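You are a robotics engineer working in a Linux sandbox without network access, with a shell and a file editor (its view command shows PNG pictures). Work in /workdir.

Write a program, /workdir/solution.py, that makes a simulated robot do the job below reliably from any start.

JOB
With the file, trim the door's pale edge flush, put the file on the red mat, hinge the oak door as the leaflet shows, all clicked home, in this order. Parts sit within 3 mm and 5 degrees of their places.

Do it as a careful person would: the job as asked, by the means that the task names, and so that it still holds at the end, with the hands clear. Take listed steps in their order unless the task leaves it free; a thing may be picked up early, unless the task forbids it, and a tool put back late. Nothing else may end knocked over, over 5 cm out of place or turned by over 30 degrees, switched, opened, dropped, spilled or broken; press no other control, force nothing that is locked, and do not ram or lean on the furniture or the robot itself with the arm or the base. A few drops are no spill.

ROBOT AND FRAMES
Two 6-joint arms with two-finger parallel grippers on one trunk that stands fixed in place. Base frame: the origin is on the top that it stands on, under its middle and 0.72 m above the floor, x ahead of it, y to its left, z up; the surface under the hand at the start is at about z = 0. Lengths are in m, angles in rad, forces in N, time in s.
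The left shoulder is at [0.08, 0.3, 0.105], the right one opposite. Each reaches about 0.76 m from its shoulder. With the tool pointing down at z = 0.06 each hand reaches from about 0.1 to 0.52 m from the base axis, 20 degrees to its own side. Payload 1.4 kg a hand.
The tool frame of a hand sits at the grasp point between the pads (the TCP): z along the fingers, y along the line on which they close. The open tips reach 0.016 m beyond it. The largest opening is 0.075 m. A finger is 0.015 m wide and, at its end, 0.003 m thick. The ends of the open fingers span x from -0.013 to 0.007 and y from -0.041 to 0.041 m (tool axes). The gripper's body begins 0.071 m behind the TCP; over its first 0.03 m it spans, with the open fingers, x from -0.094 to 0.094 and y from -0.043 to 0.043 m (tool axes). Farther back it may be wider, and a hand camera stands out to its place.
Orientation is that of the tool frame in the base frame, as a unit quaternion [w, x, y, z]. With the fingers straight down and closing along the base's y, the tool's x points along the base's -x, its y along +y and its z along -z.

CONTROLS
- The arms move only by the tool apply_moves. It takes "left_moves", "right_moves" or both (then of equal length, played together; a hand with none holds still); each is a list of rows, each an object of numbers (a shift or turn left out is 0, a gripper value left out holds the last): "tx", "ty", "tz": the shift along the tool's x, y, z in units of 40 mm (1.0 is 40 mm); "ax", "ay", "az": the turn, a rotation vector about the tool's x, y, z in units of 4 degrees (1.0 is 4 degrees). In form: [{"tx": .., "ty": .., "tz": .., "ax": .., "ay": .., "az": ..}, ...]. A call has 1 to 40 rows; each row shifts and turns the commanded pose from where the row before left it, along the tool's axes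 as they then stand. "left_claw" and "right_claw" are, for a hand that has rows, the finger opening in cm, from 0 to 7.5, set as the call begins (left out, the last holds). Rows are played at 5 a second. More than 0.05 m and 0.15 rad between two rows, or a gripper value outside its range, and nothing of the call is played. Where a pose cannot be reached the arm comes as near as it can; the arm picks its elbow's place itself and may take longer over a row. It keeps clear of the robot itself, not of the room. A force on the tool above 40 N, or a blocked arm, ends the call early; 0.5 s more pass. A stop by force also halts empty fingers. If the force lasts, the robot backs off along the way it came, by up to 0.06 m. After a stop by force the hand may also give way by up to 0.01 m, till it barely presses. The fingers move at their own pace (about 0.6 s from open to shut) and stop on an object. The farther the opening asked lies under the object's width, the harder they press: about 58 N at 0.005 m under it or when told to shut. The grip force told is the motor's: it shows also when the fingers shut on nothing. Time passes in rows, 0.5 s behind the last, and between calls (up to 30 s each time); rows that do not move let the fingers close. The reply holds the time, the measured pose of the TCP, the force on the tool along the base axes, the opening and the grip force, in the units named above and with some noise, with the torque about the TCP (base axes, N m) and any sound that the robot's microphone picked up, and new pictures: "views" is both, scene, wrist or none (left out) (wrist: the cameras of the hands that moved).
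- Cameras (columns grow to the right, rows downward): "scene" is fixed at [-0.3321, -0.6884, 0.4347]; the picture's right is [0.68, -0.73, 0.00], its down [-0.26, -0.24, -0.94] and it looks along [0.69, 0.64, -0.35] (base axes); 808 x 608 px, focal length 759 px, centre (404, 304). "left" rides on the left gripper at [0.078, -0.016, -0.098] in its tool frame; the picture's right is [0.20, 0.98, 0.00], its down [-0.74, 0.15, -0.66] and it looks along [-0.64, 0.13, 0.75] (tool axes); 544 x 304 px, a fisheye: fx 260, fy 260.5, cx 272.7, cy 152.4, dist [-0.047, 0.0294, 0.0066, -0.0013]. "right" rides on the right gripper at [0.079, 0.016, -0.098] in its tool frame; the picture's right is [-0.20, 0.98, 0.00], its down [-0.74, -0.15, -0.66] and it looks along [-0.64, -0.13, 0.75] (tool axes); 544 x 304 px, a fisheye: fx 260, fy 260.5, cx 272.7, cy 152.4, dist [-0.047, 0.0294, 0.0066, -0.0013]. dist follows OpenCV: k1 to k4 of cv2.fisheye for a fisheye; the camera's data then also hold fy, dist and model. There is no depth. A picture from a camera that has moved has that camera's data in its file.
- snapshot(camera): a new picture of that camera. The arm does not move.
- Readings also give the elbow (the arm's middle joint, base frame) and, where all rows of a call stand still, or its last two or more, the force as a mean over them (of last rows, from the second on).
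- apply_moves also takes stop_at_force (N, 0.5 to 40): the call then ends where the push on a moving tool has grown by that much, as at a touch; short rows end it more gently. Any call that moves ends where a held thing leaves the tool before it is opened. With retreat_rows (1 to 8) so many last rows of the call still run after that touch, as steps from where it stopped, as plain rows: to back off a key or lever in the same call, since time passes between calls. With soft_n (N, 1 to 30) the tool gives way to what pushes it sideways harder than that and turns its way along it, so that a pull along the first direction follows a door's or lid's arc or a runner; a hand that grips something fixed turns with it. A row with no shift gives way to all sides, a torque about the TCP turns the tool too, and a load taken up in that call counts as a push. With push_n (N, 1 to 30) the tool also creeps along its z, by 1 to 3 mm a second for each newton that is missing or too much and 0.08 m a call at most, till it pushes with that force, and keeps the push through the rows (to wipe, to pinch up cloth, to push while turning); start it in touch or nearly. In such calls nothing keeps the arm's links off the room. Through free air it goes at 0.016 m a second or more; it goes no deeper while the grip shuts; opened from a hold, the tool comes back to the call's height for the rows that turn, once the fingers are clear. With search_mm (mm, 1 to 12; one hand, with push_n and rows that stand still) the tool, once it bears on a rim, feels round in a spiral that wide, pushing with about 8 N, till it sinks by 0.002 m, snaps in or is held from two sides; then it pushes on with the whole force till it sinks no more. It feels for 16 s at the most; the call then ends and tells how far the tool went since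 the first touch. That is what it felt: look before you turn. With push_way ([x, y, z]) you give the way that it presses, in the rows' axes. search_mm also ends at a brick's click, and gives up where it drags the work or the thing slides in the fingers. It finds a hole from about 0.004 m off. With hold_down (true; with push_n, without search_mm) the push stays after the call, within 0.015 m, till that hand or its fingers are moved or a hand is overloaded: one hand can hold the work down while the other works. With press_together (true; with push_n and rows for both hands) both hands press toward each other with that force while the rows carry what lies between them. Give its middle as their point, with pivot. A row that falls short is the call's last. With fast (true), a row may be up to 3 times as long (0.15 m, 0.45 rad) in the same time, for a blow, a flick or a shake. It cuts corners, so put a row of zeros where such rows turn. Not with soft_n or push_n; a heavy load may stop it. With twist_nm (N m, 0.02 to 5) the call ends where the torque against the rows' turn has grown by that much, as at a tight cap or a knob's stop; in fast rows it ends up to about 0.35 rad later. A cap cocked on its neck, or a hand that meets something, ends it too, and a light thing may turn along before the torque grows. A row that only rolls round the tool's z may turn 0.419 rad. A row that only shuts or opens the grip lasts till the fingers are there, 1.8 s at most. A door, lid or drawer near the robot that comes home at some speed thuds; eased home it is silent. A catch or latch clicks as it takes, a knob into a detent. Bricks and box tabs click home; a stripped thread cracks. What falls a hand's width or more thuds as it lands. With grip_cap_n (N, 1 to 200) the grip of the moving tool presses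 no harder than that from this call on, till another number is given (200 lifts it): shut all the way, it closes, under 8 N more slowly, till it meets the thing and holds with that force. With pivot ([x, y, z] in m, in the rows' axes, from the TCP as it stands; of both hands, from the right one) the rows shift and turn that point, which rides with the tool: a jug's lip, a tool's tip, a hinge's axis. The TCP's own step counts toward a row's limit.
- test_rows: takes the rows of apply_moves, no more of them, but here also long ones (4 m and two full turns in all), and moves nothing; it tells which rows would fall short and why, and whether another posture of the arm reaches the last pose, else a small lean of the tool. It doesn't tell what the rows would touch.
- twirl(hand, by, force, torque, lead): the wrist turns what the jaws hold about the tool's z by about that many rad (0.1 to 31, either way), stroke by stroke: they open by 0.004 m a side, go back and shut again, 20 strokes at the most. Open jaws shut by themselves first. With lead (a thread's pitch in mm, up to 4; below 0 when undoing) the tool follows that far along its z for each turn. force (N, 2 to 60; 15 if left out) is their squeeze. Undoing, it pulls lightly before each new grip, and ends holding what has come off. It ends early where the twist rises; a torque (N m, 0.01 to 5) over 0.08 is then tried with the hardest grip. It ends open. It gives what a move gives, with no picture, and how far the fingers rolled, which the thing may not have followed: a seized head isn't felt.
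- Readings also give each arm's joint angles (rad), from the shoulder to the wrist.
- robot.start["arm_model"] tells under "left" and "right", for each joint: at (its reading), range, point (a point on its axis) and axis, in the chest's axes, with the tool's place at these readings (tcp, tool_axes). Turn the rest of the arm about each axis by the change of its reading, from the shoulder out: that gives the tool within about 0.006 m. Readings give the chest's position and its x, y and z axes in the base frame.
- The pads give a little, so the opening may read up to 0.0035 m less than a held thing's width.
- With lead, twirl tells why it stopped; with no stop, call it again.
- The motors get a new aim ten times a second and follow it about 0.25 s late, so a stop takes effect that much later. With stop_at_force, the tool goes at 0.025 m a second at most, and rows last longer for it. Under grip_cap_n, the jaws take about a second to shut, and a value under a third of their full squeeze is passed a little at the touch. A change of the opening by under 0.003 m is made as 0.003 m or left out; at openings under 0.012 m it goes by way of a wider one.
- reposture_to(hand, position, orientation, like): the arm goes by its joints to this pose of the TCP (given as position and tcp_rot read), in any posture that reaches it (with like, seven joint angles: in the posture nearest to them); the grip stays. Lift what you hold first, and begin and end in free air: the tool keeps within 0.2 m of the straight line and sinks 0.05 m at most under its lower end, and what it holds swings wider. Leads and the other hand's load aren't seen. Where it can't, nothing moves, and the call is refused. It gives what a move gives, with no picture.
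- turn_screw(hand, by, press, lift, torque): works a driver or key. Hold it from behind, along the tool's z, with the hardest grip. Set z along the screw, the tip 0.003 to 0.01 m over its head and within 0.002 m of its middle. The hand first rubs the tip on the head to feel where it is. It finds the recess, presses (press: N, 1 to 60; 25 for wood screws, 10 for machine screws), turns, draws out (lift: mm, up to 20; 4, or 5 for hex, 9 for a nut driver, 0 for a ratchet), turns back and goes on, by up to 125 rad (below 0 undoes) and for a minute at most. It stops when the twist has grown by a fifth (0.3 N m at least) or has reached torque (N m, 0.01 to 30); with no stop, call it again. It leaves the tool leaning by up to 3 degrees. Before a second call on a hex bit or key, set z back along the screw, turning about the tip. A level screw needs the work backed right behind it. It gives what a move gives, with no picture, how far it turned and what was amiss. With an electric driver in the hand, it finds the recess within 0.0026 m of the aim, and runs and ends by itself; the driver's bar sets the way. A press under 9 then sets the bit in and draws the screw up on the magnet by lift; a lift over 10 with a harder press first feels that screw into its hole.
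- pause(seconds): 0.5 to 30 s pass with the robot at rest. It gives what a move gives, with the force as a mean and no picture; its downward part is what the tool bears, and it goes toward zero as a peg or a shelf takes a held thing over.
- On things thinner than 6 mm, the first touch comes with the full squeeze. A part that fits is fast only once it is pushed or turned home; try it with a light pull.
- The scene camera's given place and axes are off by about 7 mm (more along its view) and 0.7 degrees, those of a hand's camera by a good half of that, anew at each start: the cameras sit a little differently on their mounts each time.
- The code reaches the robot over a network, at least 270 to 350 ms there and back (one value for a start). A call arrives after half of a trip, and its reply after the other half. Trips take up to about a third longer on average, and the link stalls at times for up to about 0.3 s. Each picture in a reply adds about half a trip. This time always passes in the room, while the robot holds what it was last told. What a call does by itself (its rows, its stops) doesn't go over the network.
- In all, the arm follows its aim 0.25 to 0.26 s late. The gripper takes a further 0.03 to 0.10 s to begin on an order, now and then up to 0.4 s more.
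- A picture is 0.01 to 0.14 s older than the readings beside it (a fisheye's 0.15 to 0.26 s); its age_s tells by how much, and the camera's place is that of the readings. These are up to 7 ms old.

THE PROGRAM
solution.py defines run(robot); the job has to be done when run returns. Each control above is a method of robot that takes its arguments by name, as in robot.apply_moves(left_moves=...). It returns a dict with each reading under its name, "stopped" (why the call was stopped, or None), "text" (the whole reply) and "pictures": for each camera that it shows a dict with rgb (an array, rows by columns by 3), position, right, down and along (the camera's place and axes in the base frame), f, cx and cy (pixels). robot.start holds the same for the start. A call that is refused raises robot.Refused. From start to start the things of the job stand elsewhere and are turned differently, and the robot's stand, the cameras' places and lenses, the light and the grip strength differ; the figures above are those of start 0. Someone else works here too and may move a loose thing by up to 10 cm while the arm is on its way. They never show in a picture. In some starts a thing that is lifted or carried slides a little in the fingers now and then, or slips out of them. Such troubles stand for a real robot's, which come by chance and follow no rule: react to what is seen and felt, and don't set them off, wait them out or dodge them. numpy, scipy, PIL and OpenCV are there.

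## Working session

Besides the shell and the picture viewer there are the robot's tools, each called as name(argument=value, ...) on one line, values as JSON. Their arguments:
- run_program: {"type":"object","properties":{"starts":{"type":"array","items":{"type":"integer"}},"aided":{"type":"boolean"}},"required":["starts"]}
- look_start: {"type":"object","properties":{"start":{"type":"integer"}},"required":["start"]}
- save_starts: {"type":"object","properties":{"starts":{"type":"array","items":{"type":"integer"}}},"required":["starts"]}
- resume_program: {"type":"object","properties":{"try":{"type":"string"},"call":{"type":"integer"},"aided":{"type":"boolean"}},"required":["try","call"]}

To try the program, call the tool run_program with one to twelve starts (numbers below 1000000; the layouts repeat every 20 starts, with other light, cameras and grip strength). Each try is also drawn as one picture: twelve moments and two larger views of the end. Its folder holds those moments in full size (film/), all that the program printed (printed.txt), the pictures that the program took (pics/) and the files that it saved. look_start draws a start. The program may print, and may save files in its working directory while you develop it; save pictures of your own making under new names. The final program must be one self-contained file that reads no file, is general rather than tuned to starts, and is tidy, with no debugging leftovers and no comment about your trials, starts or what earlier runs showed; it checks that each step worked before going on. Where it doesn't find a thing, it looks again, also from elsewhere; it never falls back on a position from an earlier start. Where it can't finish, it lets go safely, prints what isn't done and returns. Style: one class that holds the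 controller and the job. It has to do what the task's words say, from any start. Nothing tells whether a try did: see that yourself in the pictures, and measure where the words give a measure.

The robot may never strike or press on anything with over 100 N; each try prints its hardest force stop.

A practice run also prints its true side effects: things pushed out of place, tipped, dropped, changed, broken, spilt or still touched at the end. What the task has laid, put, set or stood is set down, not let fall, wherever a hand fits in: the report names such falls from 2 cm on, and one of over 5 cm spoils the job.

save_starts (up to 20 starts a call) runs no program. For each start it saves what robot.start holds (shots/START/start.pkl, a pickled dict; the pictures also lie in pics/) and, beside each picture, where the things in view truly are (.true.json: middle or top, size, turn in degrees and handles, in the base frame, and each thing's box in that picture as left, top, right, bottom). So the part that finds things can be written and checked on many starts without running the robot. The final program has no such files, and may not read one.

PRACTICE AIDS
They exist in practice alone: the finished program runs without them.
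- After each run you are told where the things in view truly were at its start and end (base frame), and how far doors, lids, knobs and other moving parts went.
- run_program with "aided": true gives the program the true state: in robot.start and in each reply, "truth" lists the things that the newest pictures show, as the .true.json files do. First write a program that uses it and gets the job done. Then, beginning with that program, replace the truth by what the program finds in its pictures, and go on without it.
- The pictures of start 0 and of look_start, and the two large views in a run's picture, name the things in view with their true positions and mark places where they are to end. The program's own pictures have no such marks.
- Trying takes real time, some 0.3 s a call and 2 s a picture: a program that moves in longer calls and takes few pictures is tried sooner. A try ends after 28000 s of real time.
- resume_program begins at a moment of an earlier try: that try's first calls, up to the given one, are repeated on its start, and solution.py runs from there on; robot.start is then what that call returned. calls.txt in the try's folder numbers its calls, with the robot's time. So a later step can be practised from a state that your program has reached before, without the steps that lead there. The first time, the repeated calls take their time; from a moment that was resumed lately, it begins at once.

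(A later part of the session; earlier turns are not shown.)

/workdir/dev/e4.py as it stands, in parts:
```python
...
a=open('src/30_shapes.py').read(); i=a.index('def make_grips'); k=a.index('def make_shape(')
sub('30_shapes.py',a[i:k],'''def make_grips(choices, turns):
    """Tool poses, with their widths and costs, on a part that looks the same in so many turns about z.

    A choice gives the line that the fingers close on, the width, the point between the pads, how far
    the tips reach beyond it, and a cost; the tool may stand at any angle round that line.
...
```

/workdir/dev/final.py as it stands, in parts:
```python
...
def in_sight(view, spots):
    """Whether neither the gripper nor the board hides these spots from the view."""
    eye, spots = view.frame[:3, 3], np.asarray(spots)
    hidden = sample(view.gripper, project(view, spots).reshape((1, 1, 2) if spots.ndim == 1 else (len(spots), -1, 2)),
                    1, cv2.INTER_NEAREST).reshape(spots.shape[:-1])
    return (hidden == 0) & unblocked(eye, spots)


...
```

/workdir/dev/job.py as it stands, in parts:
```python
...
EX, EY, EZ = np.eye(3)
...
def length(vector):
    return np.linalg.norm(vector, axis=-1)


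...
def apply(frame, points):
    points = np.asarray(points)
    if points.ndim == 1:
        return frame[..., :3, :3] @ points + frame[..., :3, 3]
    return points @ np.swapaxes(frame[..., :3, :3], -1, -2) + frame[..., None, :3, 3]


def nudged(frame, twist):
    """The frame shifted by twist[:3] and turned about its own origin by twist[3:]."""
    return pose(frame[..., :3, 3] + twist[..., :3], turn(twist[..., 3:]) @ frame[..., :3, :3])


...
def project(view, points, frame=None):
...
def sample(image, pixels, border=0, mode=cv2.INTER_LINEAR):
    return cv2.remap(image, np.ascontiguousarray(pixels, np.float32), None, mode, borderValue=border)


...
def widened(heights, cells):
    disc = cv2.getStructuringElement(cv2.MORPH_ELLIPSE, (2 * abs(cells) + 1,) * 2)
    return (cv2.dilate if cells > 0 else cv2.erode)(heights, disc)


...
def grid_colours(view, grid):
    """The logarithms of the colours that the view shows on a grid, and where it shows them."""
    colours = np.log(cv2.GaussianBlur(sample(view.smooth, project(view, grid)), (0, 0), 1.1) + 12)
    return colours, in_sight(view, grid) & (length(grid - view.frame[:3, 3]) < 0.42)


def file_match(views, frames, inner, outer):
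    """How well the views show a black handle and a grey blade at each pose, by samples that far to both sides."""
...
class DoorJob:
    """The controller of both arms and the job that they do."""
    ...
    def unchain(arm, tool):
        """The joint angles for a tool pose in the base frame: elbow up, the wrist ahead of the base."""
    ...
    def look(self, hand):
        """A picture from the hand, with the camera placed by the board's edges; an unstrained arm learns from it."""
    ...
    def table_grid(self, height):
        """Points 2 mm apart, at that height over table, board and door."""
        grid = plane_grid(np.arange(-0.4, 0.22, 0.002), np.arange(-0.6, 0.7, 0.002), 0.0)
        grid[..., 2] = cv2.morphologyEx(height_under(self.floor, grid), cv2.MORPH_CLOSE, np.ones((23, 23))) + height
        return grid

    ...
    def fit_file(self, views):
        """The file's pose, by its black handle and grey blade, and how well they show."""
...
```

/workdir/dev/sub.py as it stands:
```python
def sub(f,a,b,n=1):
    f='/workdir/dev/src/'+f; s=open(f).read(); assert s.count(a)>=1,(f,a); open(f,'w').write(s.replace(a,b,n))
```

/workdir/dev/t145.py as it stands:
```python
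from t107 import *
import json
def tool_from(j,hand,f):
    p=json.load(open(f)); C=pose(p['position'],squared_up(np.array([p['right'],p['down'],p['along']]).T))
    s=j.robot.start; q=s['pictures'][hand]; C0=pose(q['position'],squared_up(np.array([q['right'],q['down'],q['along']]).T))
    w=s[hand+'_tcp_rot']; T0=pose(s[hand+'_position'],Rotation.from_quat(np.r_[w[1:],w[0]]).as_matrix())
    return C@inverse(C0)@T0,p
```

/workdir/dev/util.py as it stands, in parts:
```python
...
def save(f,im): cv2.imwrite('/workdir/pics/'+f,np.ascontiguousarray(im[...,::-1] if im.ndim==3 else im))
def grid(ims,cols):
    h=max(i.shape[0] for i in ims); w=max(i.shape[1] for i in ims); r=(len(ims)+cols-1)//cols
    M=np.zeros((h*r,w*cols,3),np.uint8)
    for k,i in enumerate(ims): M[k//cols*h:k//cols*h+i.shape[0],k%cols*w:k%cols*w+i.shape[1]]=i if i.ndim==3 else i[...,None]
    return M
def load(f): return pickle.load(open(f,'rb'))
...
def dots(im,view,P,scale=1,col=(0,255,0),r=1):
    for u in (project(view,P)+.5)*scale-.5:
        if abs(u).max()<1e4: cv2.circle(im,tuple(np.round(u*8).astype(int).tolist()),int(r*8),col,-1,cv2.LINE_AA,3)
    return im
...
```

View /workdir/pics/b.png

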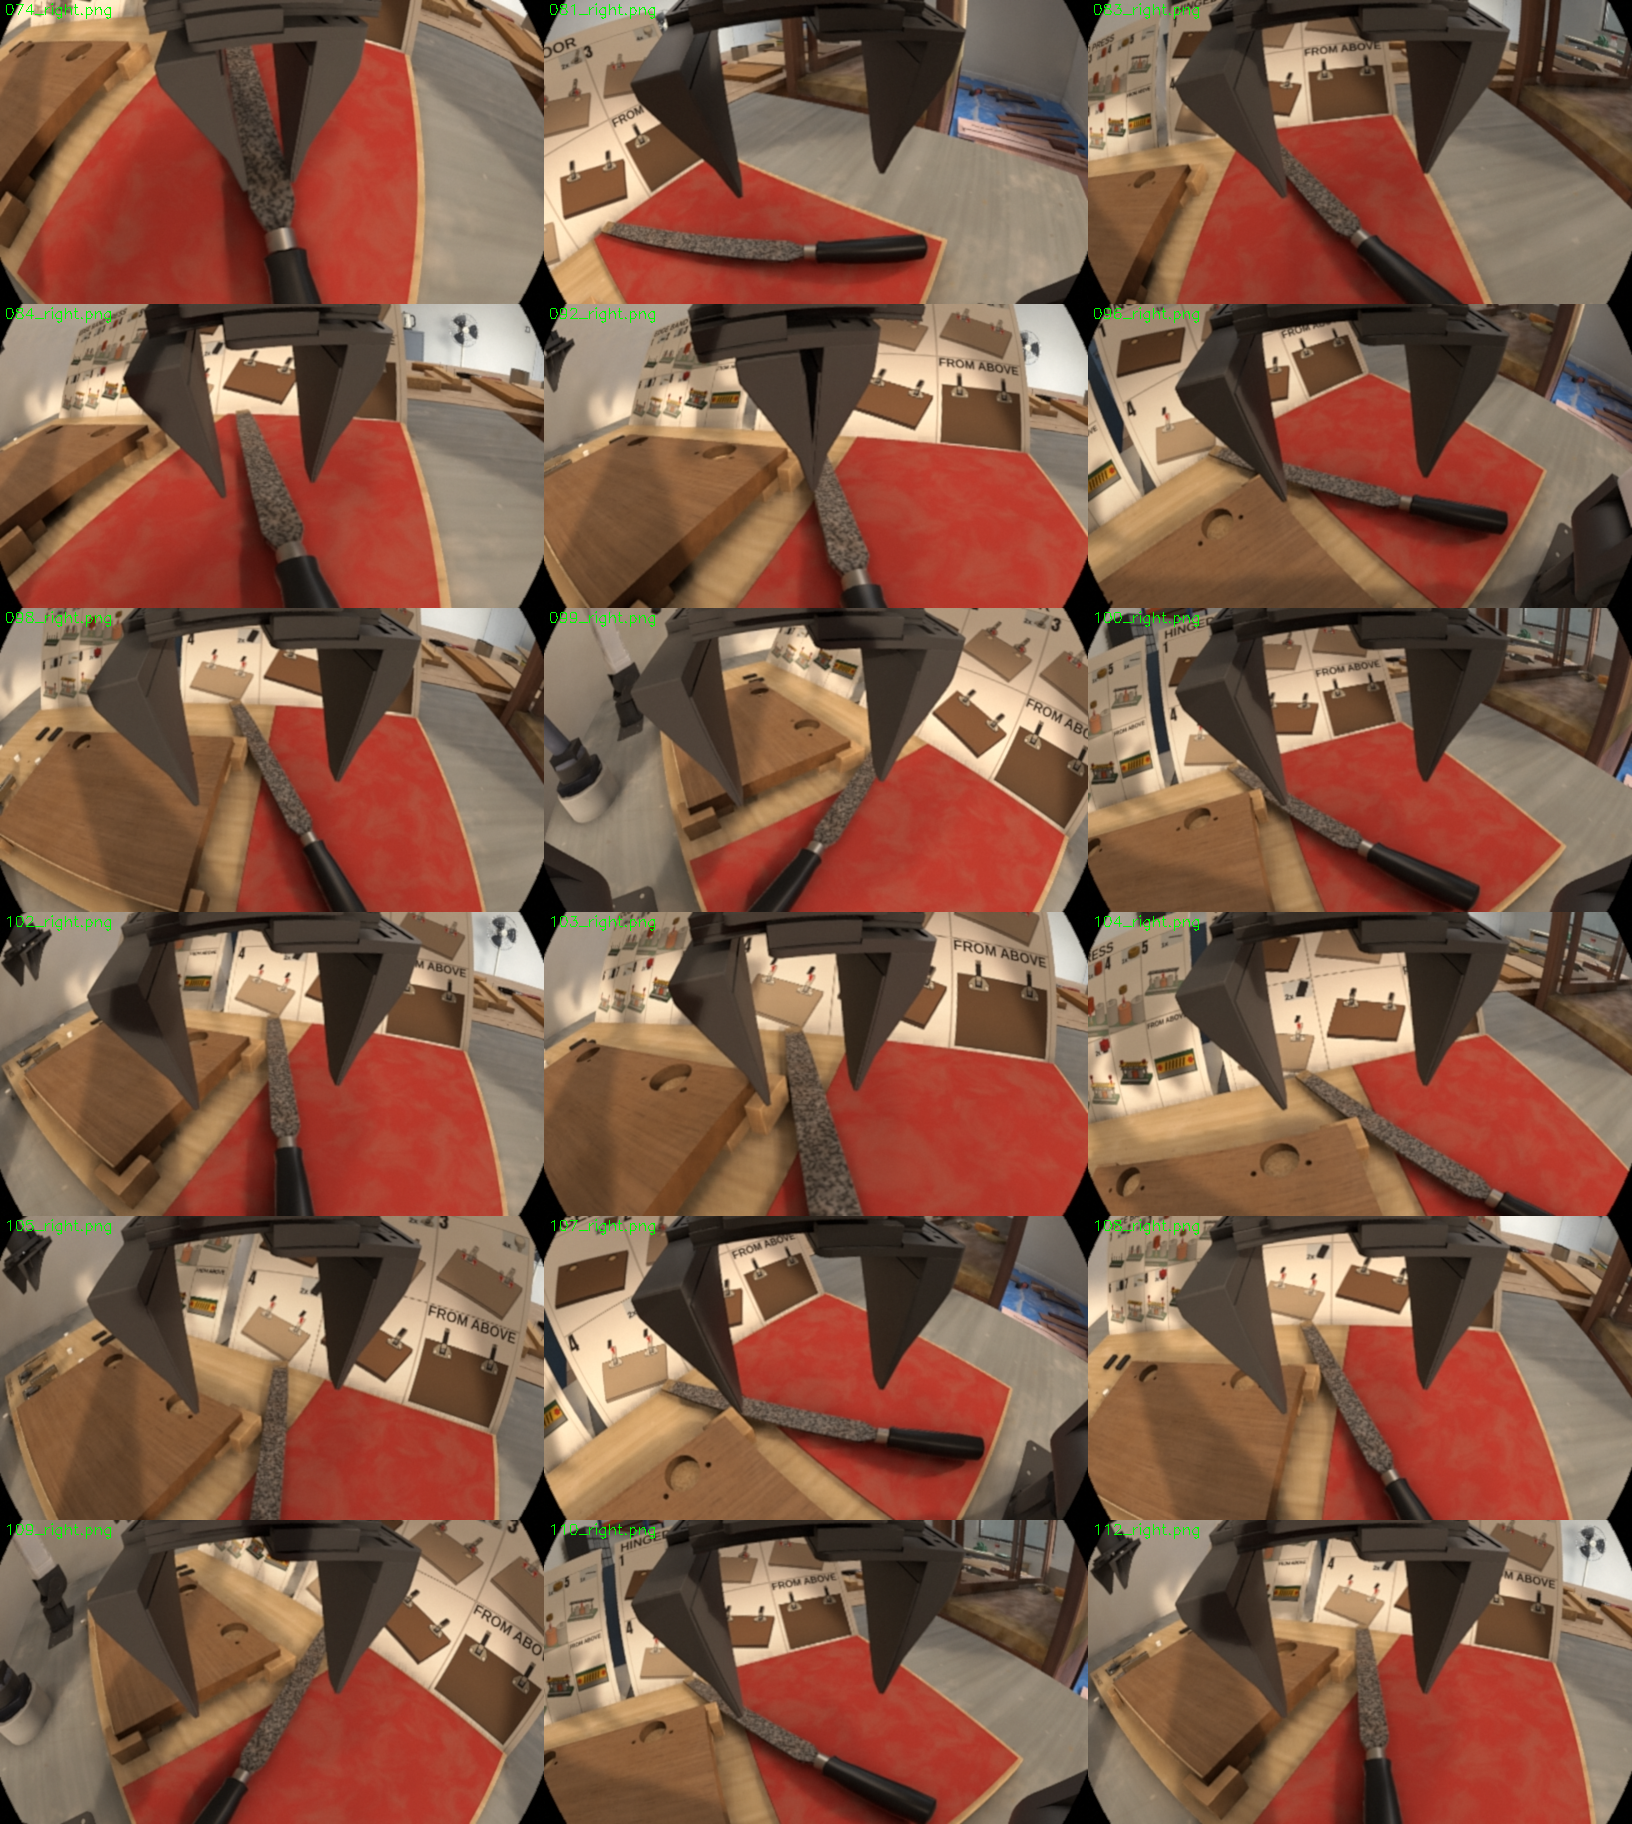

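View /workdir/pics/a.png

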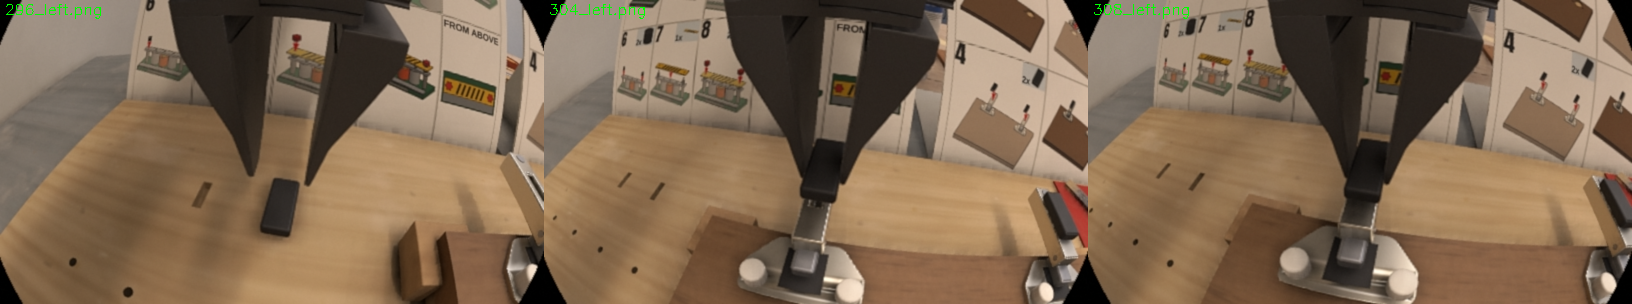

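```bash
cd /workdir/dev; ls ../runs/050_start409/*.pkl ../runs/048_start389/ck* | grep -v "/v[0-9]"; grep -n "^def file_match" -A28 src/*.py | cut -d- -f3-; grep -n "^def handle_shift" -A16 src/*.py | cut -d- -f3-; grep -n "^def laid_file" -A12 src/*.py | cut -d- -f3-
cat > t150.py <<'E'
from t145 import *
import glob
S=load('/workdir/runs/053_start2015/state.pkl')
class R: pass
r=R(); r.start=dict(S[0]); r.Refused=Exception
ck=sorted(glob.glob('/workdir/runs/050_start409/ck_trim.pkl')+glob.glob('/workdir/runs/048_start389/ck_trim.pkl'))[-1]
j=Exp(r,resume=ck); arm=j.arms['right']; j.note=lambda *a:None
print('origin',j.origin)
def view(n,run='054_start2029'):
    f=f'/workdir/runs/{run}/pics/{n}_right'
    T,p=tool_from(j,'right',f+'.json'); p['rgb']=cv2.imread(f+'.png')[:,:,::-1].copy()
    qj=j.unchain(arm,T); a=np.zeros(7); a[arm.used]=qj; w=Rotation.from_matrix(T[:3,:3]).as_quat()
    j.reading=dict(S[0]); j.reading.update({'right_joint angles':a,'right_position':T[:3,3],'right_tcp_rot':np.r_[w[3],w[:3]],'pictures':{'right':p},'right_grip_width':.075})
    arm.strain=0.; v=DoorJob.look(j,'right'); return v
if __name__=='__main__':
    ims=[]; shape=j.shapes['file']
    for ns in (('096','098','099'),('100','102'),('104','105'),('110','112')):
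        V=[view(n) for n in ns]
        for k in range(2):
            F,sh=j.fit_file(V); print(ns,ps(F),'%.2f'%sh,'middle',mm(apply(F,shape.middle)+j.origin))
        for v in V[-2:]:
            im=big(v,1); dots(im,v,apply(F,shape.outline),1,(0,255,0),1); ims.append(im[::-1,::-1].copy())
    save('a.png',grid(ims,2))
E
time python -W ignore t150.py | cut -c1-200
```

```text
../runs/048_start389/ck_hinge.pkl
../runs/048_start389/ck_p145.pkl
../runs/048_start389/ck_p164.pkl
../runs/048_start389/ck_p181.pkl
../runs/048_start389/ck_p197.pkl
../runs/048_start389/ck_p216.pkl
../runs/048_start389/ck_p233.pkl
../runs/048_start389/ck_p253.pkl
../runs/048_start389/ck_p272.pkl
../runs/048_start389/ck_p290.pkl
../runs/048_start389/ck_p303.pkl
../runs/048_start389/ck_p318.pkl
../runs/048_start389/ck_trim.pkl
../runs/050_start409/ck_hinge.pkl
../runs/050_start409/ck_p189.pkl
../runs/050_start409/ck_p210.pkl
../runs/050_start409/ck_p225.pkl
../runs/050_start409/ck_p40.pkl
../runs/050_start409/ck_p54.pkl
../runs/050_start409/ck_p68.pkl
../runs/050_start409/log.pkl
src/30_shapes.py:363:def file_match(views, frames, inner, outer):
    """How well the views show a black handle and a grey blade at each pose, by samples that far to both sides."""
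    along = np.r_[-0.2, np.linspace(-0.18, -0.094, 6), -0.078, -0.068, np.linspace(-0.05, 0.15, 9)]
    dark = np.select([along < -0.19, along < -0.086, along < -0.06], [-0.6, 1, -0.6], 0.1)
    points, total, count = apply(frames, np.outer(along, EX)), 0, 0
    for view in views:
        across = unit(np.cross(frames[:, None, :3, 0], points - view.frame[:3, 3]))
        narrow = np.where(along[:, None] < -0.06, across, frames[:, None, :3, 1])
        colours = np.log(view.smooth + 12)
        marks = np.dstack([colours[..., 0], 2 * (colours[..., 0] - colours[..., 2]), view.gripper]).astype(np.float32)
        found = np.array([sample(marks, project(view, points + step), (0, 0, 1))
                          for step in (inner * narrow, -inner * narrow, outer * across, -outer * across)])
        seen = (found[..., 2].max(0) == 0) & (length(points - view.frame[:3, 3]) < 0.45)
        contrast = np.clip(found[2:].min(0) - found[:2].max(0), 0, 1) - 0.25
        total, count = total + seen * (contrast[..., 0] * dark + 0.6 * contrast[..., 1] * (along > -0.06)), count + seen
    return np.where(count > 0, total / np.maximum(count, 1), -0.12).sum(1) / 9


def handle_shift(views, frame):
    """How far beyond its place in frame the black handle ends at the bright ferrule; 0 if the views don't show that."""
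    shifts, rises = np.arange(-0.055, 0.0551, 0.001), 0
    points = apply(frame, np.outer(shifts - 0.0885, EX))
    for view in views:
        across = unit(np.cross(frame[:3, 0], frame[:3, 3] - view.frame[:3, 3]))
        skin = points[:, None] + 0.009 * np.cross(frame[:3, 0], across) + np.outer((-0.003, 0, 0.003), across)
        light = np.log(sample(view.smooth, project(view, skin))[..., 0] + 12).mean(1)
        seen = np.convolve(in_sight(view, skin).all(1), np.ones(25), "same") == 25
        rises += seen * np.convolve(light, np.sign(np.arange(12, -13, -1)) / 12, "same").clip(0, None)
    return shifts[np.argmax(rises)] * (np.max(rises) > 0.35)
src/30_shapes.py:381:def handle_shift(views, frame):
    """How far beyond its place in frame the black handle ends at the bright ferrule; 0 if the views don't show that."""
    shifts, rises = np.arange(-0.055, 0.0551, 0.001), 0
    points = apply(frame, np.outer(shifts - 0.0885, EX))
    for view in views:
        across = unit(np.cross(frame[:3, 0], frame[:3, 3] - view.frame[:3, 3]))
        skin = points[:, None] + 0.009 * np.cross(frame[:3, 0], across) + np.outer((-0.003, 0, 0.003), across)
        light = np.log(sample(view.smooth, project(view, skin))[..., 0] + 12).mean(1)
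        seen = np.convolve(in_sight(view, skin).all(1), np.ones(25), "same") == 25
        rises += seen * np.convolve(light, np.sign(np.arange(12, -13, -1)) / 12, "same").clip(0, None)
    return shifts[np.argmax(rises)] * (np.max(rises) > 0.35)


def ridge_heights(view, ys):
    """How much a pale line stands out along the door's near edge at each of ys, and whether the view can tell."""
    edge, steps = np.stack(np.broadcast_arrays(EDGE_X, ys, DOOR_TOP), 1), np.arange(-0.0035, 0.0061, 0.0005)
    sight = unit(edge - view.frame[:3, 3])
src/30_shapes.py:205:def laid_file(spots, yaws, floor):
    """The poses in which the file comes to rest with its middle over spots; yaws are in degrees."""
    along, turns = np.linspace(-0.1885, 0.1885, 36), turn_about(EZ, yaws)
    tops = (height_under(floor, apply(pose(spots, turns), np.outer(along, EX)))
            + np.where(along < -0.086, 0.0108, 0.0027))
    back, front = along[along < FILE_BALANCE, None], along[along > FILE_BALANCE]
    slopes = (tops[:, None, len(back):] - tops[:, :len(back), None]) / (front - back)
    heights = (tops[:, :len(back), None] + slopes * (FILE_BALANCE - back)).reshape(len(tops), -1)
    slopes = slopes.reshape(len(tops), -1)[np.arange(len(tops)), heights.argmax(1)]
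    return pose(np.c_[spots[:, :2], heights.max(1) - slopes * FILE_BALANCE],
                turns @ turn_about(EY, -np.degrees(np.arctan(slopes))))


origin [ 0.32 -0.02  0.  ]
('096', '098', '099') [11, -202, 28] t2 h26 0.78 middle [259.9, -256.1, 30.8]
('096', '098', '099') [11, -202, 28] t2 h26 0.78 middle [259.9, -256.2, 30.8]
('100', '102') [-20, -220, 27] t1 h-151 0.48 middle [367.4, -202.5, 28.5]
('100', '102') [-20, -220, 27] t1 h-151 0.48 middle [367.4, -202.4, 28.5]
('104', '105') [22, -198, 27] t1 h-151 0.25 middle [409.6, -180.9, 27.7]
('104', '105') [22, -197, 27] t0 h-152 0.24 middle [410.2, -180.2, 27.4]
('110', '112') [-18, -220, 27] t1 h-151 0.46 middle [369.4, -202.2, 28.5]
('110', '112') [-18, -220, 27] t1 h-151 0.46 middle [369.4, -202.2, 28.5]
real	0m20.361s
user	0m18.329s
sys	0m1.856s
```

View /workdir/pics/a.png

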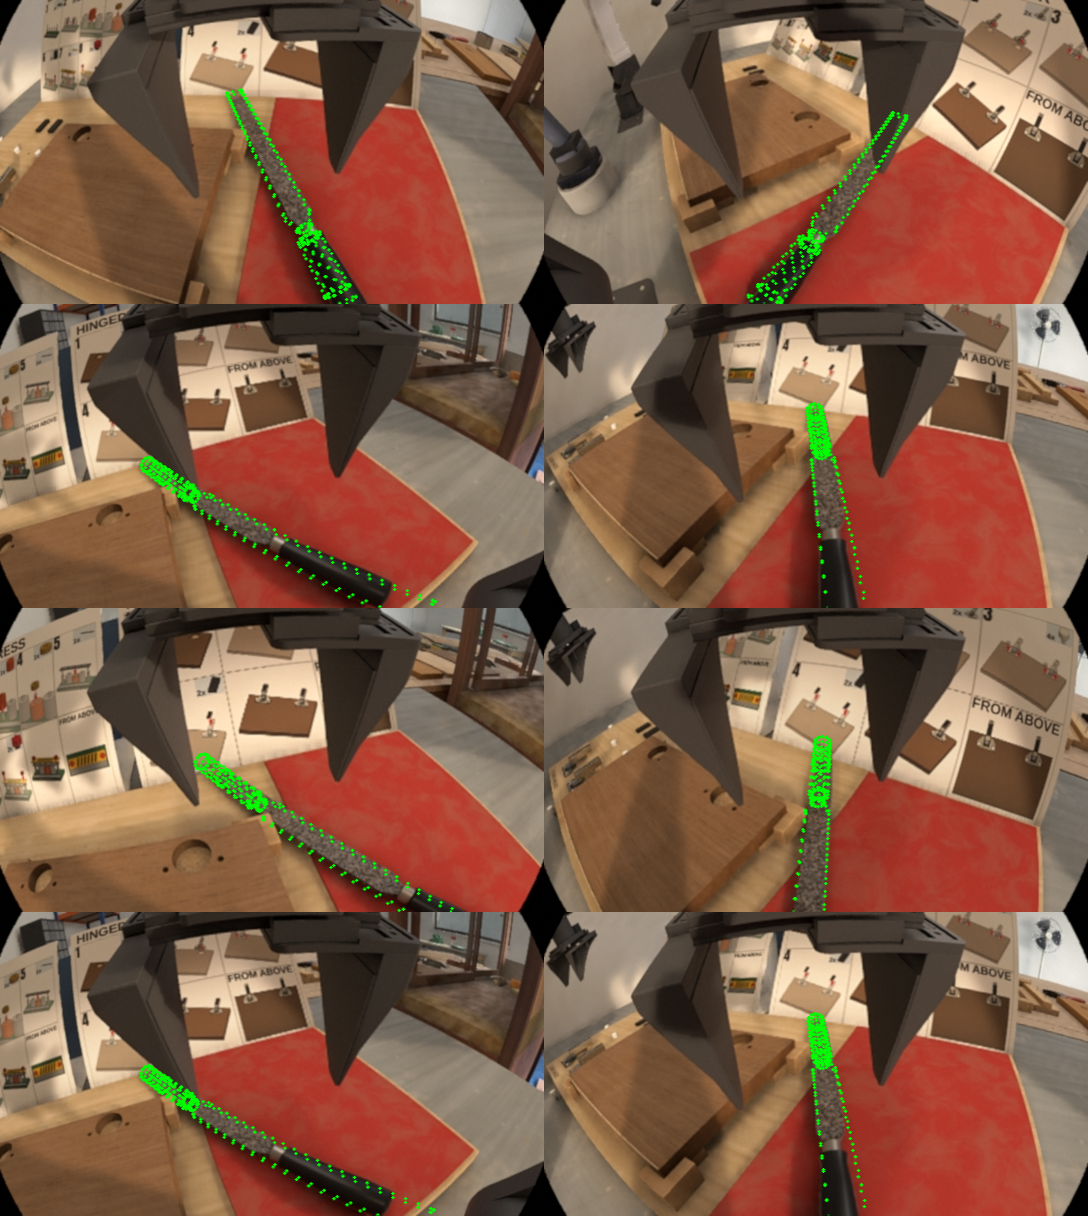

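```bash
cd /workdir/dev; cat > t151.py <<'E'
from t150 import *
shape=j.shapes['file']
T,_=j.fit_file([view(n) for n in ('096','098','099')])
for ns in (('100','102'),('104','105'),('110','112')):
    V=[view(n) for n in ns]; F,sh=j.fit_file(V)
    near=nudged(T[None],j.random.normal(size=(400,6))*(.003,.003,0,0,0,.01))
    print(ns,'found %.2f'%sh,'true',np.round(file_match(V,T[None],0,.023),2),np.round(file_match(V,near,0,.023).max(),2))
    grid_=j.table_grid(0.012); disc=cv2.getStructuringElement(cv2.MORPH_ELLIPSE,(19,19))
    dark=np.max([cv2.morphologyEx(c[...,0]*s,cv2.MORPH_BLACKHAT,disc)*s for c,s in (grid_colours(v,grid_) for v in V)],0)
    h=apply(T,-.135*EX); m=length(grid_[...,:2]-h[:2])<.01
    print('  dark max',dark.max(),'at handle',dark[m].max(),'seeds',(widened(dark,5)>min(.45,.9*dark.max())).sum(),'of',dark.size,'handle in grid',m.sum())
    for G in (T,F):
        L=[[np.round(np.log(sample(v.smooth,project(v,apply(G,np.outer(a,EX))))+12).mean(0),2) for a in (np.linspace(-.17,-.1,6),np.linspace(-.04,.1,6))] for v in V]; print('   ',L)
E
python -W ignore t151.py | cut -c1-260; grep -n "def grid_colours" -A12 src/*.py | cut -d- -f3-; grep -n "def table_grid" -A8 src/*.py | cut -d- -f3-
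```

```text
origin [ 0.32 -0.02  0.  ]
('100', '102') found 0.48 true [0.47] 0.59
  dark max 1.2255118 at handle 1.0568213 seeds 5571 of 201500 handle in grid 78
src/30_shapes.py:357:def grid_colours(view, grid):
    """The logarithms of the colours that the view shows on a grid, and where it shows them."""
    colours = np.log(cv2.GaussianBlur(sample(view.smooth, project(view, grid)), (0, 0), 1.1) + 12)
    return colours, in_sight(view, grid) & (length(grid - view.frame[:3, 3]) < 0.42)


def file_match(views, frames, inner, outer):
    """How well the views show a black handle and a grey blade at each pose, by samples that far to both sides."""
    along = np.r_[-0.2, np.linspace(-0.18, -0.094, 6), -0.078, -0.068, np.linspace(-0.05, 0.15, 9)]
    dark = np.select([along < -0.19, along < -0.086, along < -0.06], [-0.6, 1, -0.6], 0.1)
    points, total, count = apply(frames, np.outer(along, EX)), 0, 0
    for view in views:
        across = unit(np.cross(frames[:, None, :3, 0], points - view.frame[:3, 3]))
src/60_parts.py:3:    def table_grid(self, height):
        """Points 2 mm apart, at that height over table, board and door."""
        grid = plane_grid(np.arange(-0.4, 0.22, 0.002), np.arange(-0.6, 0.7, 0.002), 0.0)
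        grid[..., 2] = cv2.morphologyEx(height_under(self.floor, grid), cv2.MORPH_CLOSE, np.ones((23, 23))) + height
        return grid

    def fit_near(self, shape, views, ground, spot, spread, hints=()):
        """The best pose of a part near spot in the views, and the share of its edges that they confirm."""
        windows = [make_window(view, spot, shape.radius + 1.5 * spread + 0.004) for view in views]
Traceback (most recent call last):
  File "/workdir/dev/t151.py", line 13, in <module>
    L=[[np.round(np.log(sample(v.smooth,project(v,apply(G,np.outer(a,EX))))+12).mean(0),2) for a in (np.linspace(-.17,-.1,6),np.linspace(-.04,.1,6))] for v in V]; print('   ',L)
                        ~~~~~~^^^^^^^^^^^^^^^^^^^^^^^^^^^^^^^^^^^^^^^^^^^^^
  File "/workdir/dev/job.py", line 236, in sample
    return cv2.remap(image, np.ascontiguousarray(pixels, np.float32), None, mode, borderValue=border)
           ~~~~~~~~~^^^^^^^^^^^^^^^^^^^^^^^^^^^^^^^^^^^^^^^^^^^^^^^^^^^^^^^^^^^^^^^^^^^^^^^^^^^^^^^^^
cv2.error: OpenCV(4.12.0) /io/opencv/modules/imgproc/src/imgwarp.cpp:1821: error: (-215:Assertion failed) ((map1.type() == CV_32FC2 || map1.type() == CV_16SC2) && map2.empty()) || (map1.type() == CV_32FC1 && map2.type() == CV_32FC1) in function 'remap'
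```

```bash
cd /workdir/dev; python - <<'E'
from e20 import *
sub('30_shapes.py','''    points, total, count = apply(frames, np.outer(along, EX)), 0, 0
''','''    points, total, count, light = apply(frames, np.outer(along, EX)), 0, 0, 0
''')
sub('30_shapes.py','''    return np.where(count > 0, total / np.maximum(count, 1), -0.12).sum(1) / 9
''','''        light = light + seen * found[:2, ..., 0].max(0)
    handle, blade = (light @ piece / np.maximum(count @ piece, 1) for piece in (dark == 1, along > -0.06))
    end_for_end = np.clip(handle - blade, 0, 0.5) * (blade > 0)
    return np.where(count > 0, total / np.maximum(count, 1), -0.12).sum(1) / 9 - end_for_end
''')
E
cd ..; sh dev/build.sh; cd dev
cat > t151.py <<'E'
from t150 import *
shape=j.shapes['file']
for ns in (('096','098','099'),('100','102'),('104','105'),('110','112'),('114','115'),('120','122'),('081','083')):
    V=[view(n) for n in ns]
    for k in range(2):
        F,sh=j.fit_file(V); print(ns,ps(F),'%.2f'%sh)
E
time python -W ignore t151.py | cut -c1-260
```

```text
origin [ 0.32 -0.02  0.  ]
('096', '098', '099') [11, -202, 28] t2 h26 0.78
('096', '098', '099') [11, -202, 28] t2 h26 0.78
('100', '102') [11, -201, 27] t2 h26 0.52
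('100', '102') [10, -201, 28] t2 h26 0.57
('104', '105') [-14, -223, 27] t1 h-151 0.22
('104', '105') [-14, -223, 27] t1 h-151 0.22
('110', '112') [9, -202, 28] t2 h26 0.54
('110', '112') [10, -202, 27] t2 h26 0.52
('114', '115') [-14, -222, 27] t1 h-150 0.27
('114', '115') [-14, -222, 27] t1 h-150 0.27
('120', '122') [10, -203, 28] t2 h26 0.59
('120', '122') [10, -203, 28] t2 h27 0.59
('081', '083') [11, -303, 29] t2 h30 0.82
('081', '083') [11, -303, 29] t2 h30 0.83
real	0m28.891s
user	0m28.416s
sys	0m2.946s
```

```bash
cd /workdir/dev; grep -n "twins" src/30_shapes.py | head; grep -n -i "cover" src/30_shapes.py | head; grep -c . ../runs/054_start2026/calls.txt; grep -v "apply_moves$" ../runs/054_start2026/calls.txt | head -5 | cut -c1-250; grep -l "fit_file" t*.py | tr '\n' ' '
```

```text
86:    rests, twins = turn_about(EX, np.array(list(rests), float)), turn_about(EZ, np.arange(turns) * 360.0 / turns)
91:                  rests=rests, rest_costs=costs, ups=(rests[:, 2] @ twins).reshape(-1, 3), twins=pose(rotation=twins),
335:    if len(shape.twins) > 2:
339:    lean, rolls = np.cross(ups[ups[:, 2].argmax()], EZ), len(shape.twins) > 2 and abs(frame[2, 2]) < 0.5
115:    cover = [prism(rectangle(-0.0182, 0.0182, 0.0079), 0, 0.0073, -1),
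117:    cover_grips = [(closing, width, (0, 0, z), (depth, 0), cost + more)
120:    cover_grips += [(EX, 0.037, (0, y, 0.0045), (0.0015, 0.0035), 3.5) for y in (-0.004, 0, 0.004)]
121:    cover_grips += [(closing, 0.0135, (0, 0, 0.0006), (0.002, 0), 3.5) for closing in (EZ, -EZ)]
136:            "cover": make_shape("cover", cover, 64, {0: 2, 41: 5, 90: 2, 180: 2}, 2, cover_grips)}
186:    for middle in HOLDERS["cover"]:
268
t120.py t150.py t151.py t23.py t93.py t94.py t95.py t96.py 
```

```bash
cd /workdir/dev; cat > t152.py <<'E'
from t150 import *
import os
T=j.file_place
for run in ('049_start2000','049_start2001','049_start2003','049_start2009','051_start2020','051_start2021','051_start2023'):
    ns=[os.path.basename(f)[:3] for f in sorted(glob.glob(f'/workdir/runs/{run}/pics/*_right.png'))]
    out=[]
    for n in ns[-3:]:
        v=view(n,run); P=[apply(T,np.outer(a,EX)) for a in (np.linspace(-.18,-.094,6),np.linspace(-.05,.15,9))]
        L=[np.log(sample(v.smooth,project(v,p[None]))[0,:,0]+12)[in_sight(v,p)] for p in P]
        if min(map(len,L))>1: out.append(round(float(L[0].mean()-L[1].mean()),2))
    print(run,out)
E
timeout 40 python -W ignore t152.py | cut -c1-200; cd ..; python dev/tidy.py; cp dev/final.py solution.py; cp dev/final.py dev/final_055.py; cp -r dev/src dev/src_055; diff dev/final_054.py solution.py; python -c "import solution"
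```

```text
origin [ 0.32 -0.02  0.  ]
049_start2000 [-0.32, -0.43]
049_start2001 [-0.47, -0.79]
049_start2003 [-0.76, -0.87]
049_start2009 [-0.88, -0.34, -0.88]
051_start2020 [-0.57, -0.45]
051_start2021 [-0.59, -0.45]
051_start2023 [-0.37, -0.1]
unused function run
unused method __init__
2163 lines; longest 120 ; over 120: 0
741c741
<     points, total, count = apply(frames, np.outer(along, EX)), 0, 0
---
>     points, total, count, light = apply(frames, np.outer(along, EX)), 0, 0, 0
752c752,755
<     return np.where(count > 0, total / np.maximum(count, 1), -0.12).sum(1) / 9
---
>         light = light + seen * found[:2, ..., 0].max(0)
>     handle, blade = (light @ piece / np.maximum(count @ piece, 1) for piece in (dark == 1, along > -0.06))
>     end_for_end = np.clip(handle - blade, 0, 0.5) * (blade > 0)
>     return np.where(count > 0, total / np.maximum(count, 1), -0.12).sum(1) / 9 - end_for_end
```

run_program(starts=[2030,2031,2032,2033,2034,2035])

```text
start 2030: the program ran to its end; ended at 1357 s after 364 calls; force stops 0; side effects: none; picture: runs/055_start2030/film.png
truly, at the start (base frame, m): file middle [0.369, -0.175, 0.028], turned 30.0 degrees; small oak door middle [0.319, 0.13, 0.041], turned -90.0 degrees; red mat top [0.369, -0.175, 0.021], turned -90.0 degrees; cup hinge middle [0.275, 0.365, 0.023], turned -90.0 degrees; cup hinge middle [0.325, 0.555, 0.02], turned -159.0 degrees; expanding pin middle [0.184, 0.066, 0.011], turned 33.0 degrees; expanding pin middle [0.369, 0.385, 0.017], turned -90.0 degrees; arm cover middle [0.18, 0.38, 0.011], turned -89.0 degrees; expanding pin middle [0.178, 0.348, 0.006], turned 83.0 degrees; expanding pin middle [0.257, 0.476, 0.017], turned 138.0 degrees; arm cover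 middle [0.178, 0.441, 0.011], turned 84.0 degrees; hinge leaflet middle [0.644, -0.095, 0.133], turned -90.0 degrees; door job board middle [0.369, 0.13, 0.021], turned -90.0 degrees
truly, at the end (base frame, m): file middle [0.372, -0.173, 0.028], turned 30.0 degrees; small oak door middle [0.318, 0.129, 0.041], turned -90.0 degrees; red mat top [0.369, -0.175, 0.021], turned -90.0 degrees; cup hinge middle [0.422, 0.045, 0.055], turned -90.0 degrees; cup hinge middle [0.422, 0.214, 0.055], turned -90.0 degrees; expanding pin middle [0.387, 0.191, 0.053], turned -24.0 degrees; expanding pin middle [0.386, 0.068, 0.052], turned -155.0 degrees; arm cover middle [0.436, 0.214, 0.072], turned 90.0 degrees; expanding pin middle [0.387, 0.239, 0.052], turned -93.0 degrees; expanding pin middle [0.386, 0.02, 0.053], turned 31.0 degrees; arm cover middle [0.436, 0.045, 0.073], turned 90.0 degrees; door job board middle [0.369, 0.13, 0.021], turned -90.0 degrees; press leaflet middle [0.644, 0.355, 0.133], turned -90.0 degrees
The edge is flush, the file is on the mat and the door is hinged.

start 2031: the program ran to its end; ended at 1204 s after 322 calls; force stops 0; side effects: none; picture: runs/055_start2031/film.png
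truly, at the start (base frame, m): file middle [0.369, -0.375, 0.028], turned 30.0 degrees; small oak door middle [0.319, -0.07, 0.041], turned -90.0 degrees; red mat top [0.369, -0.375, 0.021], turned -90.0 degrees; cup hinge middle [0.275, 0.165, 0.023], turned -90.0 degrees; cup hinge middle [0.275, 0.265, 0.023], turned -90.0 degrees; expanding pin middle [0.139, 0.227, 0.006], turned -86.0 degrees; expanding pin middle [0.369, 0.185, 0.017], turned -90.0 degrees; arm cover middle [0.444, 0.165, 0.019], turned -90.0 degrees; expanding pin middle [0.369, 0.23, 0.017], turned -90.0 degrees; expanding pin middle [0.369, 0.275, 0.017], turned -90.0 degrees; arm cover middle [0.444, 0.215, 0.019], turned -90.0 degrees; hinge leaflet middle [0.644, -0.295, 0.133], turned -90.0 degrees; door job board middle [0.369, -0.07, 0.021], turned -90.0 degrees; press leaflet middle [0.644, 0.155, 0.133], turned -90.0 degrees
truly, at the end (base frame, m): file middle [0.371, -0.375, 0.028], turned 30.0 degrees; small oak door middle [0.318, -0.07, 0.041], turned -90.0 degrees; red mat top [0.369, -0.375, 0.021], turned -90.0 degrees; cup hinge middle [0.421, -0.155, 0.055], turned -90.0 degrees; cup hinge middle [0.421, 0.015, 0.055], turned -90.0 degrees; expanding pin middle [0.386, 0.039, 0.053], turned 165.0 degrees; expanding pin middle [0.386, -0.179, 0.052], turned -113.0 degrees; arm cover middle [0.436, -0.155, 0.073], turned 90.0 degrees; expanding pin middle [0.386, -0.009, 0.052], turned -138.0 degrees; expanding pin middle [0.386, -0.131, 0.052], turned -151.0 degrees; arm cover middle [0.436, 0.015, 0.073], turned -90.0 degrees; door job board middle [0.369, -0.07, 0.021], turned -90.0 degrees; hinge leaflet middle [0.644, -0.295, 0.133], turned -90.0 degrees
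The edge is flush, the file is on the mat and the door is hinged.

start 2032: the program ran to its end; ended at 1087 s after 283 calls; force stops 0; side effects: none; picture: runs/055_start2032/film.png
truly, at the start (base frame, m): file middle [0.369, -0.325, 0.028], turned 30.0 degrees; small oak door middle [0.319, -0.02, 0.041], turned -90.0 degrees; red mat top [0.369, -0.325, 0.021], turned -90.0 degrees; cup hinge middle [0.275, 0.215, 0.023], turned -90.0 degrees; cup hinge middle [0.36, 0.414, 0.02], turned 130.0 degrees; expanding pin middle [0.369, 0.19, 0.017], turned -90.0 degrees; expanding pin middle [0.241, 0.316, 0.017], turned 24.0 degrees; arm cover middle [0.444, 0.215, 0.019], turned -90.0 degrees; expanding pin middle [0.265, 0.42, 0.011], turned -96.0 degrees; expanding pin middle [0.369, 0.325, 0.017], turned -90.0 degrees; arm cover middle [0.444, 0.265, 0.019], turned -90.0 degrees; hinge leaflet middle [0.644, -0.245, 0.133], turned -90.0 degrees; press leaflet middle [0.644, 0.205, 0.133], turned -90.0 degrees; door job board middle [0.369, -0.02, 0.021], turned -90.0 degrees
truly, at the end (base frame, m): file middle [0.37, -0.32, 0.028], turned 31.0 degrees; small oak door middle [0.319, -0.019, 0.041], turned -90.0 degrees; red mat top [0.369, -0.325, 0.021], turned -90.0 degrees; cup hinge middle [0.422, -0.104, 0.055], turned -90.0 degrees; cup hinge middle [0.422, 0.066, 0.055], turned -90.0 degrees; expanding pin middle [0.387, -0.08, 0.052], turned -119.0 degrees; expanding pin middle [0.387, 0.042, 0.052], turned -58.0 degrees; arm cover middle [0.436, 0.066, 0.072], turned -90.0 degrees; expanding pin middle [0.387, 0.09, 0.053], turned 143.0 degrees; expanding pin middle [0.387, -0.128, 0.052], turned -151.0 degrees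; arm cover middle [0.436, -0.104, 0.073], turned -89.0 degrees; hinge leaflet middle [0.644, -0.245, 0.133], turned -90.0 degrees; press leaflet middle [0.644, 0.205, 0.133], turned -90.0 degrees; door job board middle [0.369, -0.02, 0.021], turned -90.0 degrees
The edge is flush, the file is on the mat and the door is hinged.

start 2033: the program ran to its end; ended at 1849 s after 504 calls; force stops 0; side effects: none; picture: runs/055_start2033/film.png
truly, at the start (base frame, m): file middle [0.369, -0.325, 0.028], turned 30.0 degrees; small oak door middle [0.319, -0.02, 0.041], turned -90.0 degrees; red mat top [0.369, -0.325, 0.021], turned -90.0 degrees; cup hinge middle [0.275, 0.215, 0.023], turned -90.0 degrees; cup hinge middle [0.275, 0.315, 0.023], turned -90.0 degrees; expanding pin middle [0.191, 0.204, 0.017], turned 166.0 degrees; expanding pin middle [0.369, 0.235, 0.017], turned -90.0 degrees; arm cover middle [0.444, 0.215, 0.019], turned -90.0 degrees; expanding pin middle [0.371, 0.468, 0.006], turned -8.0 degrees; expanding pin middle [0.309, 0.42, 0.011], turned 6.0 degrees; arm cover middle [0.444, 0.265, 0.019], turned -90.0 degrees; hinge leaflet middle [0.644, -0.245, 0.133], turned -90.0 degrees; press leaflet middle [0.644, 0.205, 0.133], turned -90.0 degrees; door job board middle [0.369, -0.02, 0.021], turned -90.0 degrees
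truly, at the end (base frame, m): file middle [0.372, -0.325, 0.028], turned 30.0 degrees; small oak door middle [0.319, -0.02, 0.041], turned -90.0 degrees; red mat top [0.369, -0.325, 0.021], turned -90.0 degrees; cup hinge middle [0.422, -0.105, 0.055], turned -90.0 degrees; cup hinge middle [0.421, 0.066, 0.056], turned -89.0 degrees; expanding pin middle [0.387, 0.041, 0.052], turned 44.0 degrees; expanding pin middle [0.386, 0.089, 0.052], turned -81.0 degrees; arm cover middle [0.436, -0.105, 0.073], turned -90.0 degrees; expanding pin middle [0.387, -0.081, 0.052], turned 36.0 degrees; expanding pin middle [0.387, -0.129, 0.052], turned -151.0 degrees; arm cover middle [0.436, 0.066, 0.073], turned -90.0 degrees; hinge leaflet middle [0.644, -0.245, 0.133], turned -90.0 degrees; press leaflet middle [0.644, 0.205, 0.133], turned -90.0 degrees; door job board middle [0.369, -0.02, 0.021], turned -90.0 degrees
The edge is flush, the file is on the mat and the door is hinged.

start 2034: the program ran to its end; ended at 1359 s after 380 calls; force stops 0; side effects: none; picture: runs/055_start2034/film.png
truly, at the start (base frame, m): file middle [0.369, -0.375, 0.028], turned 30.0 degrees; small oak door middle [0.319, -0.07, 0.041], turned -90.0 degrees; red mat top [0.369, -0.375, 0.021], turned -90.0 degrees; cup hinge middle [0.275, 0.165, 0.023], turned -90.0 degrees; cup hinge middle [0.275, 0.265, 0.023], turned -90.0 degrees; expanding pin middle [0.369, 0.14, 0.017], turned -90.0 degrees; expanding pin middle [0.16, 0.112, 0.011], turned 82.0 degrees; arm cover middle [0.176, 0.185, 0.009], turned 6.0 degrees; expanding pin middle [0.408, 0.371, 0.006], turned -171.0 degrees; expanding pin middle [0.274, 0.369, 0.011], turned 45.0 degrees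; arm cover middle [0.444, 0.215, 0.019], turned -90.0 degrees; hinge leaflet middle [0.644, -0.295, 0.133], turned -90.0 degrees; door job board middle [0.369, -0.07, 0.021], turned -90.0 degrees; press leaflet middle [0.644, 0.155, 0.133], turned -90.0 degrees
truly, at the end (base frame, m): file middle [0.371, -0.373, 0.028], turned 30.0 degrees; small oak door middle [0.318, -0.069, 0.041], turned -90.0 degrees; red mat top [0.369, -0.375, 0.021], turned -90.0 degrees; cup hinge middle [0.421, -0.155, 0.055], turned -90.0 degrees; cup hinge middle [0.422, 0.016, 0.055], turned -90.0 degrees; expanding pin middle [0.386, -0.178, 0.052], turned -133.0 degrees; expanding pin middle [0.387, 0.039, 0.052], turned -128.0 degrees; arm cover middle [0.436, 0.016, 0.073], turned 90.0 degrees; expanding pin middle [0.386, -0.008, 0.053], turned 59.0 degrees; expanding pin middle [0.386, -0.13, 0.053], turned -109.0 degrees; arm cover middle [0.436, -0.155, 0.073], turned 90.0 degrees; hinge leaflet middle [0.644, -0.295, 0.133], turned -90.0 degrees; door job board middle [0.369, -0.07, 0.021], turned -90.0 degrees; press leaflet middle [0.644, 0.155, 0.133], turned -90.0 degrees
The edge is flush, the file is on the mat and the door is hinged.

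start 2035: the program ran to its end; ended at 1362 s after 374 calls; force stops 0; side effects: none; picture: runs/055_start2035/film.png
truly, at the start (base frame, m): file middle [0.369, -0.275, 0.028], turned 30.0 degrees; small oak door middle [0.319, 0.03, 0.041], turned -90.0 degrees; red mat top [0.369, -0.275, 0.021], turned -90.0 degrees; cup hinge middle [0.275, 0.265, 0.023], turned -90.0 degrees; cup hinge middle [0.275, 0.365, 0.023], turned -90.0 degrees; expanding pin middle [0.369, 0.24, 0.017], turned -90.0 degrees; expanding pin middle [0.369, 0.285, 0.017], turned -90.0 degrees; arm cover middle [0.444, 0.265, 0.019], turned -90.0 degrees; expanding pin middle [0.305, 0.518, 0.006], turned -164.0 degrees; arm cover middle [0.444, 0.315, 0.019], turned -90.0 degrees; press leaflet middle [0.644, 0.255, 0.133], turned -90.0 degrees; hinge leaflet middle [0.644, -0.195, 0.133], turned -90.0 degrees; door job board middle [0.369, 0.03, 0.021], turned -90.0 degrees
truly, at the end (base frame, m): file middle [0.37, -0.275, 0.028], turned 30.0 degrees; small oak door middle [0.319, 0.029, 0.041], turned -90.0 degrees; red mat top [0.369, -0.275, 0.021], turned -90.0 degrees; cup hinge middle [0.422, -0.055, 0.056], turned -89.0 degrees; cup hinge middle [0.421, 0.114, 0.056], turned -90.0 degrees; expanding pin middle [0.387, -0.08, 0.052], turned -136.0 degrees; expanding pin middle [0.387, -0.032, 0.052], turned -135.0 degrees; arm cover middle [0.436, -0.055, 0.073], turned -90.0 degrees; expanding pin middle [0.387, 0.138, 0.052], turned -94.0 degrees; expanding pin middle [0.387, 0.09, 0.052], turned -36.0 degrees; arm cover middle [0.436, 0.114, 0.073], turned -90.0 degrees; press leaflet middle [0.644, 0.255, 0.133], turned -90.0 degrees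; hinge leaflet middle [0.644, -0.195, 0.133], turned -90.0 degrees; door job board middle [0.369, 0.03, 0.021], turned -90.0 degrees
The edge is flush, the file is on the mat and the door is hinged.
```

```bash
cd /workdir; cmp solution.py runs/055_start2035/solution.py && echo same; grep -n -i "open(\|pickle\|truth\|debug\|self.note\|TODO" solution.py | head; grep -c "^class " solution.py; grep -n "^class " solution.py; cat runs/055_start203*/printed.txt; cd dev; cat > t153.py <<'E'
from util import *
import glob,json
ims=[]
for s in range(2030,2036):
    best=[]
    for f in sorted(glob.glob(f'/workdir/runs/055_start{s}/pics/*_right.json')+glob.glob(f'/workdir/runs/055_start{s}/pics/*_left.json')):
        p=json.load(open(f)); by={2030:.13,2031:-.07,2032:-.02,2033:-.02,2034:-.07,2035:.03}[s]
        d=np.array([.219,by,.05])-p['position']; best.append((f,d@p['along']/np.linalg.norm(d),np.linalg.norm(d)))
    ok=[b for b in best if b[1]>.93 and b[2]<.23]
    for b in ok[-1:]:
        im=cv2.imread(b[0][:-4]+'png')[::-1,::-1,::-1].copy(); cv2.putText(im,f'{s} '+b[0].split('/')[-1],(4,14),0,.5,(0,255,0)); ims.append(im)
save('a.png',grid(ims,3))
E
python t153.py
```

```text
same
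2103:        todo = stretches = [(first - 0.005, last + 0.005) for first, last in zip(bounds, bounds[1:])]
2108:            grip = self.filing_grip(file, todo)
2112:                while todo and self.file_stretch(todo[0]):
2113:                    todo = todo[1:]
2116:            if not todo:
2118:                todo = [ends for ends in stretches if ((places > ends[0] + 0.004) & (places < ends[1] - 0.004)).any()]
2119:            if not todo:
1
797:class DoorJob:
The edge is flush, the file is on the mat and the door is hinged.
The edge is flush, the file is on the mat and the door is hinged.
The edge is flush, the file is on the mat and the door is hinged.
The edge is flush, the file is on the mat and the door is hinged.
The edge is flush, the file is on the mat and the door is hinged.
The edge is flush, the file is on the mat and the door is hinged.
```

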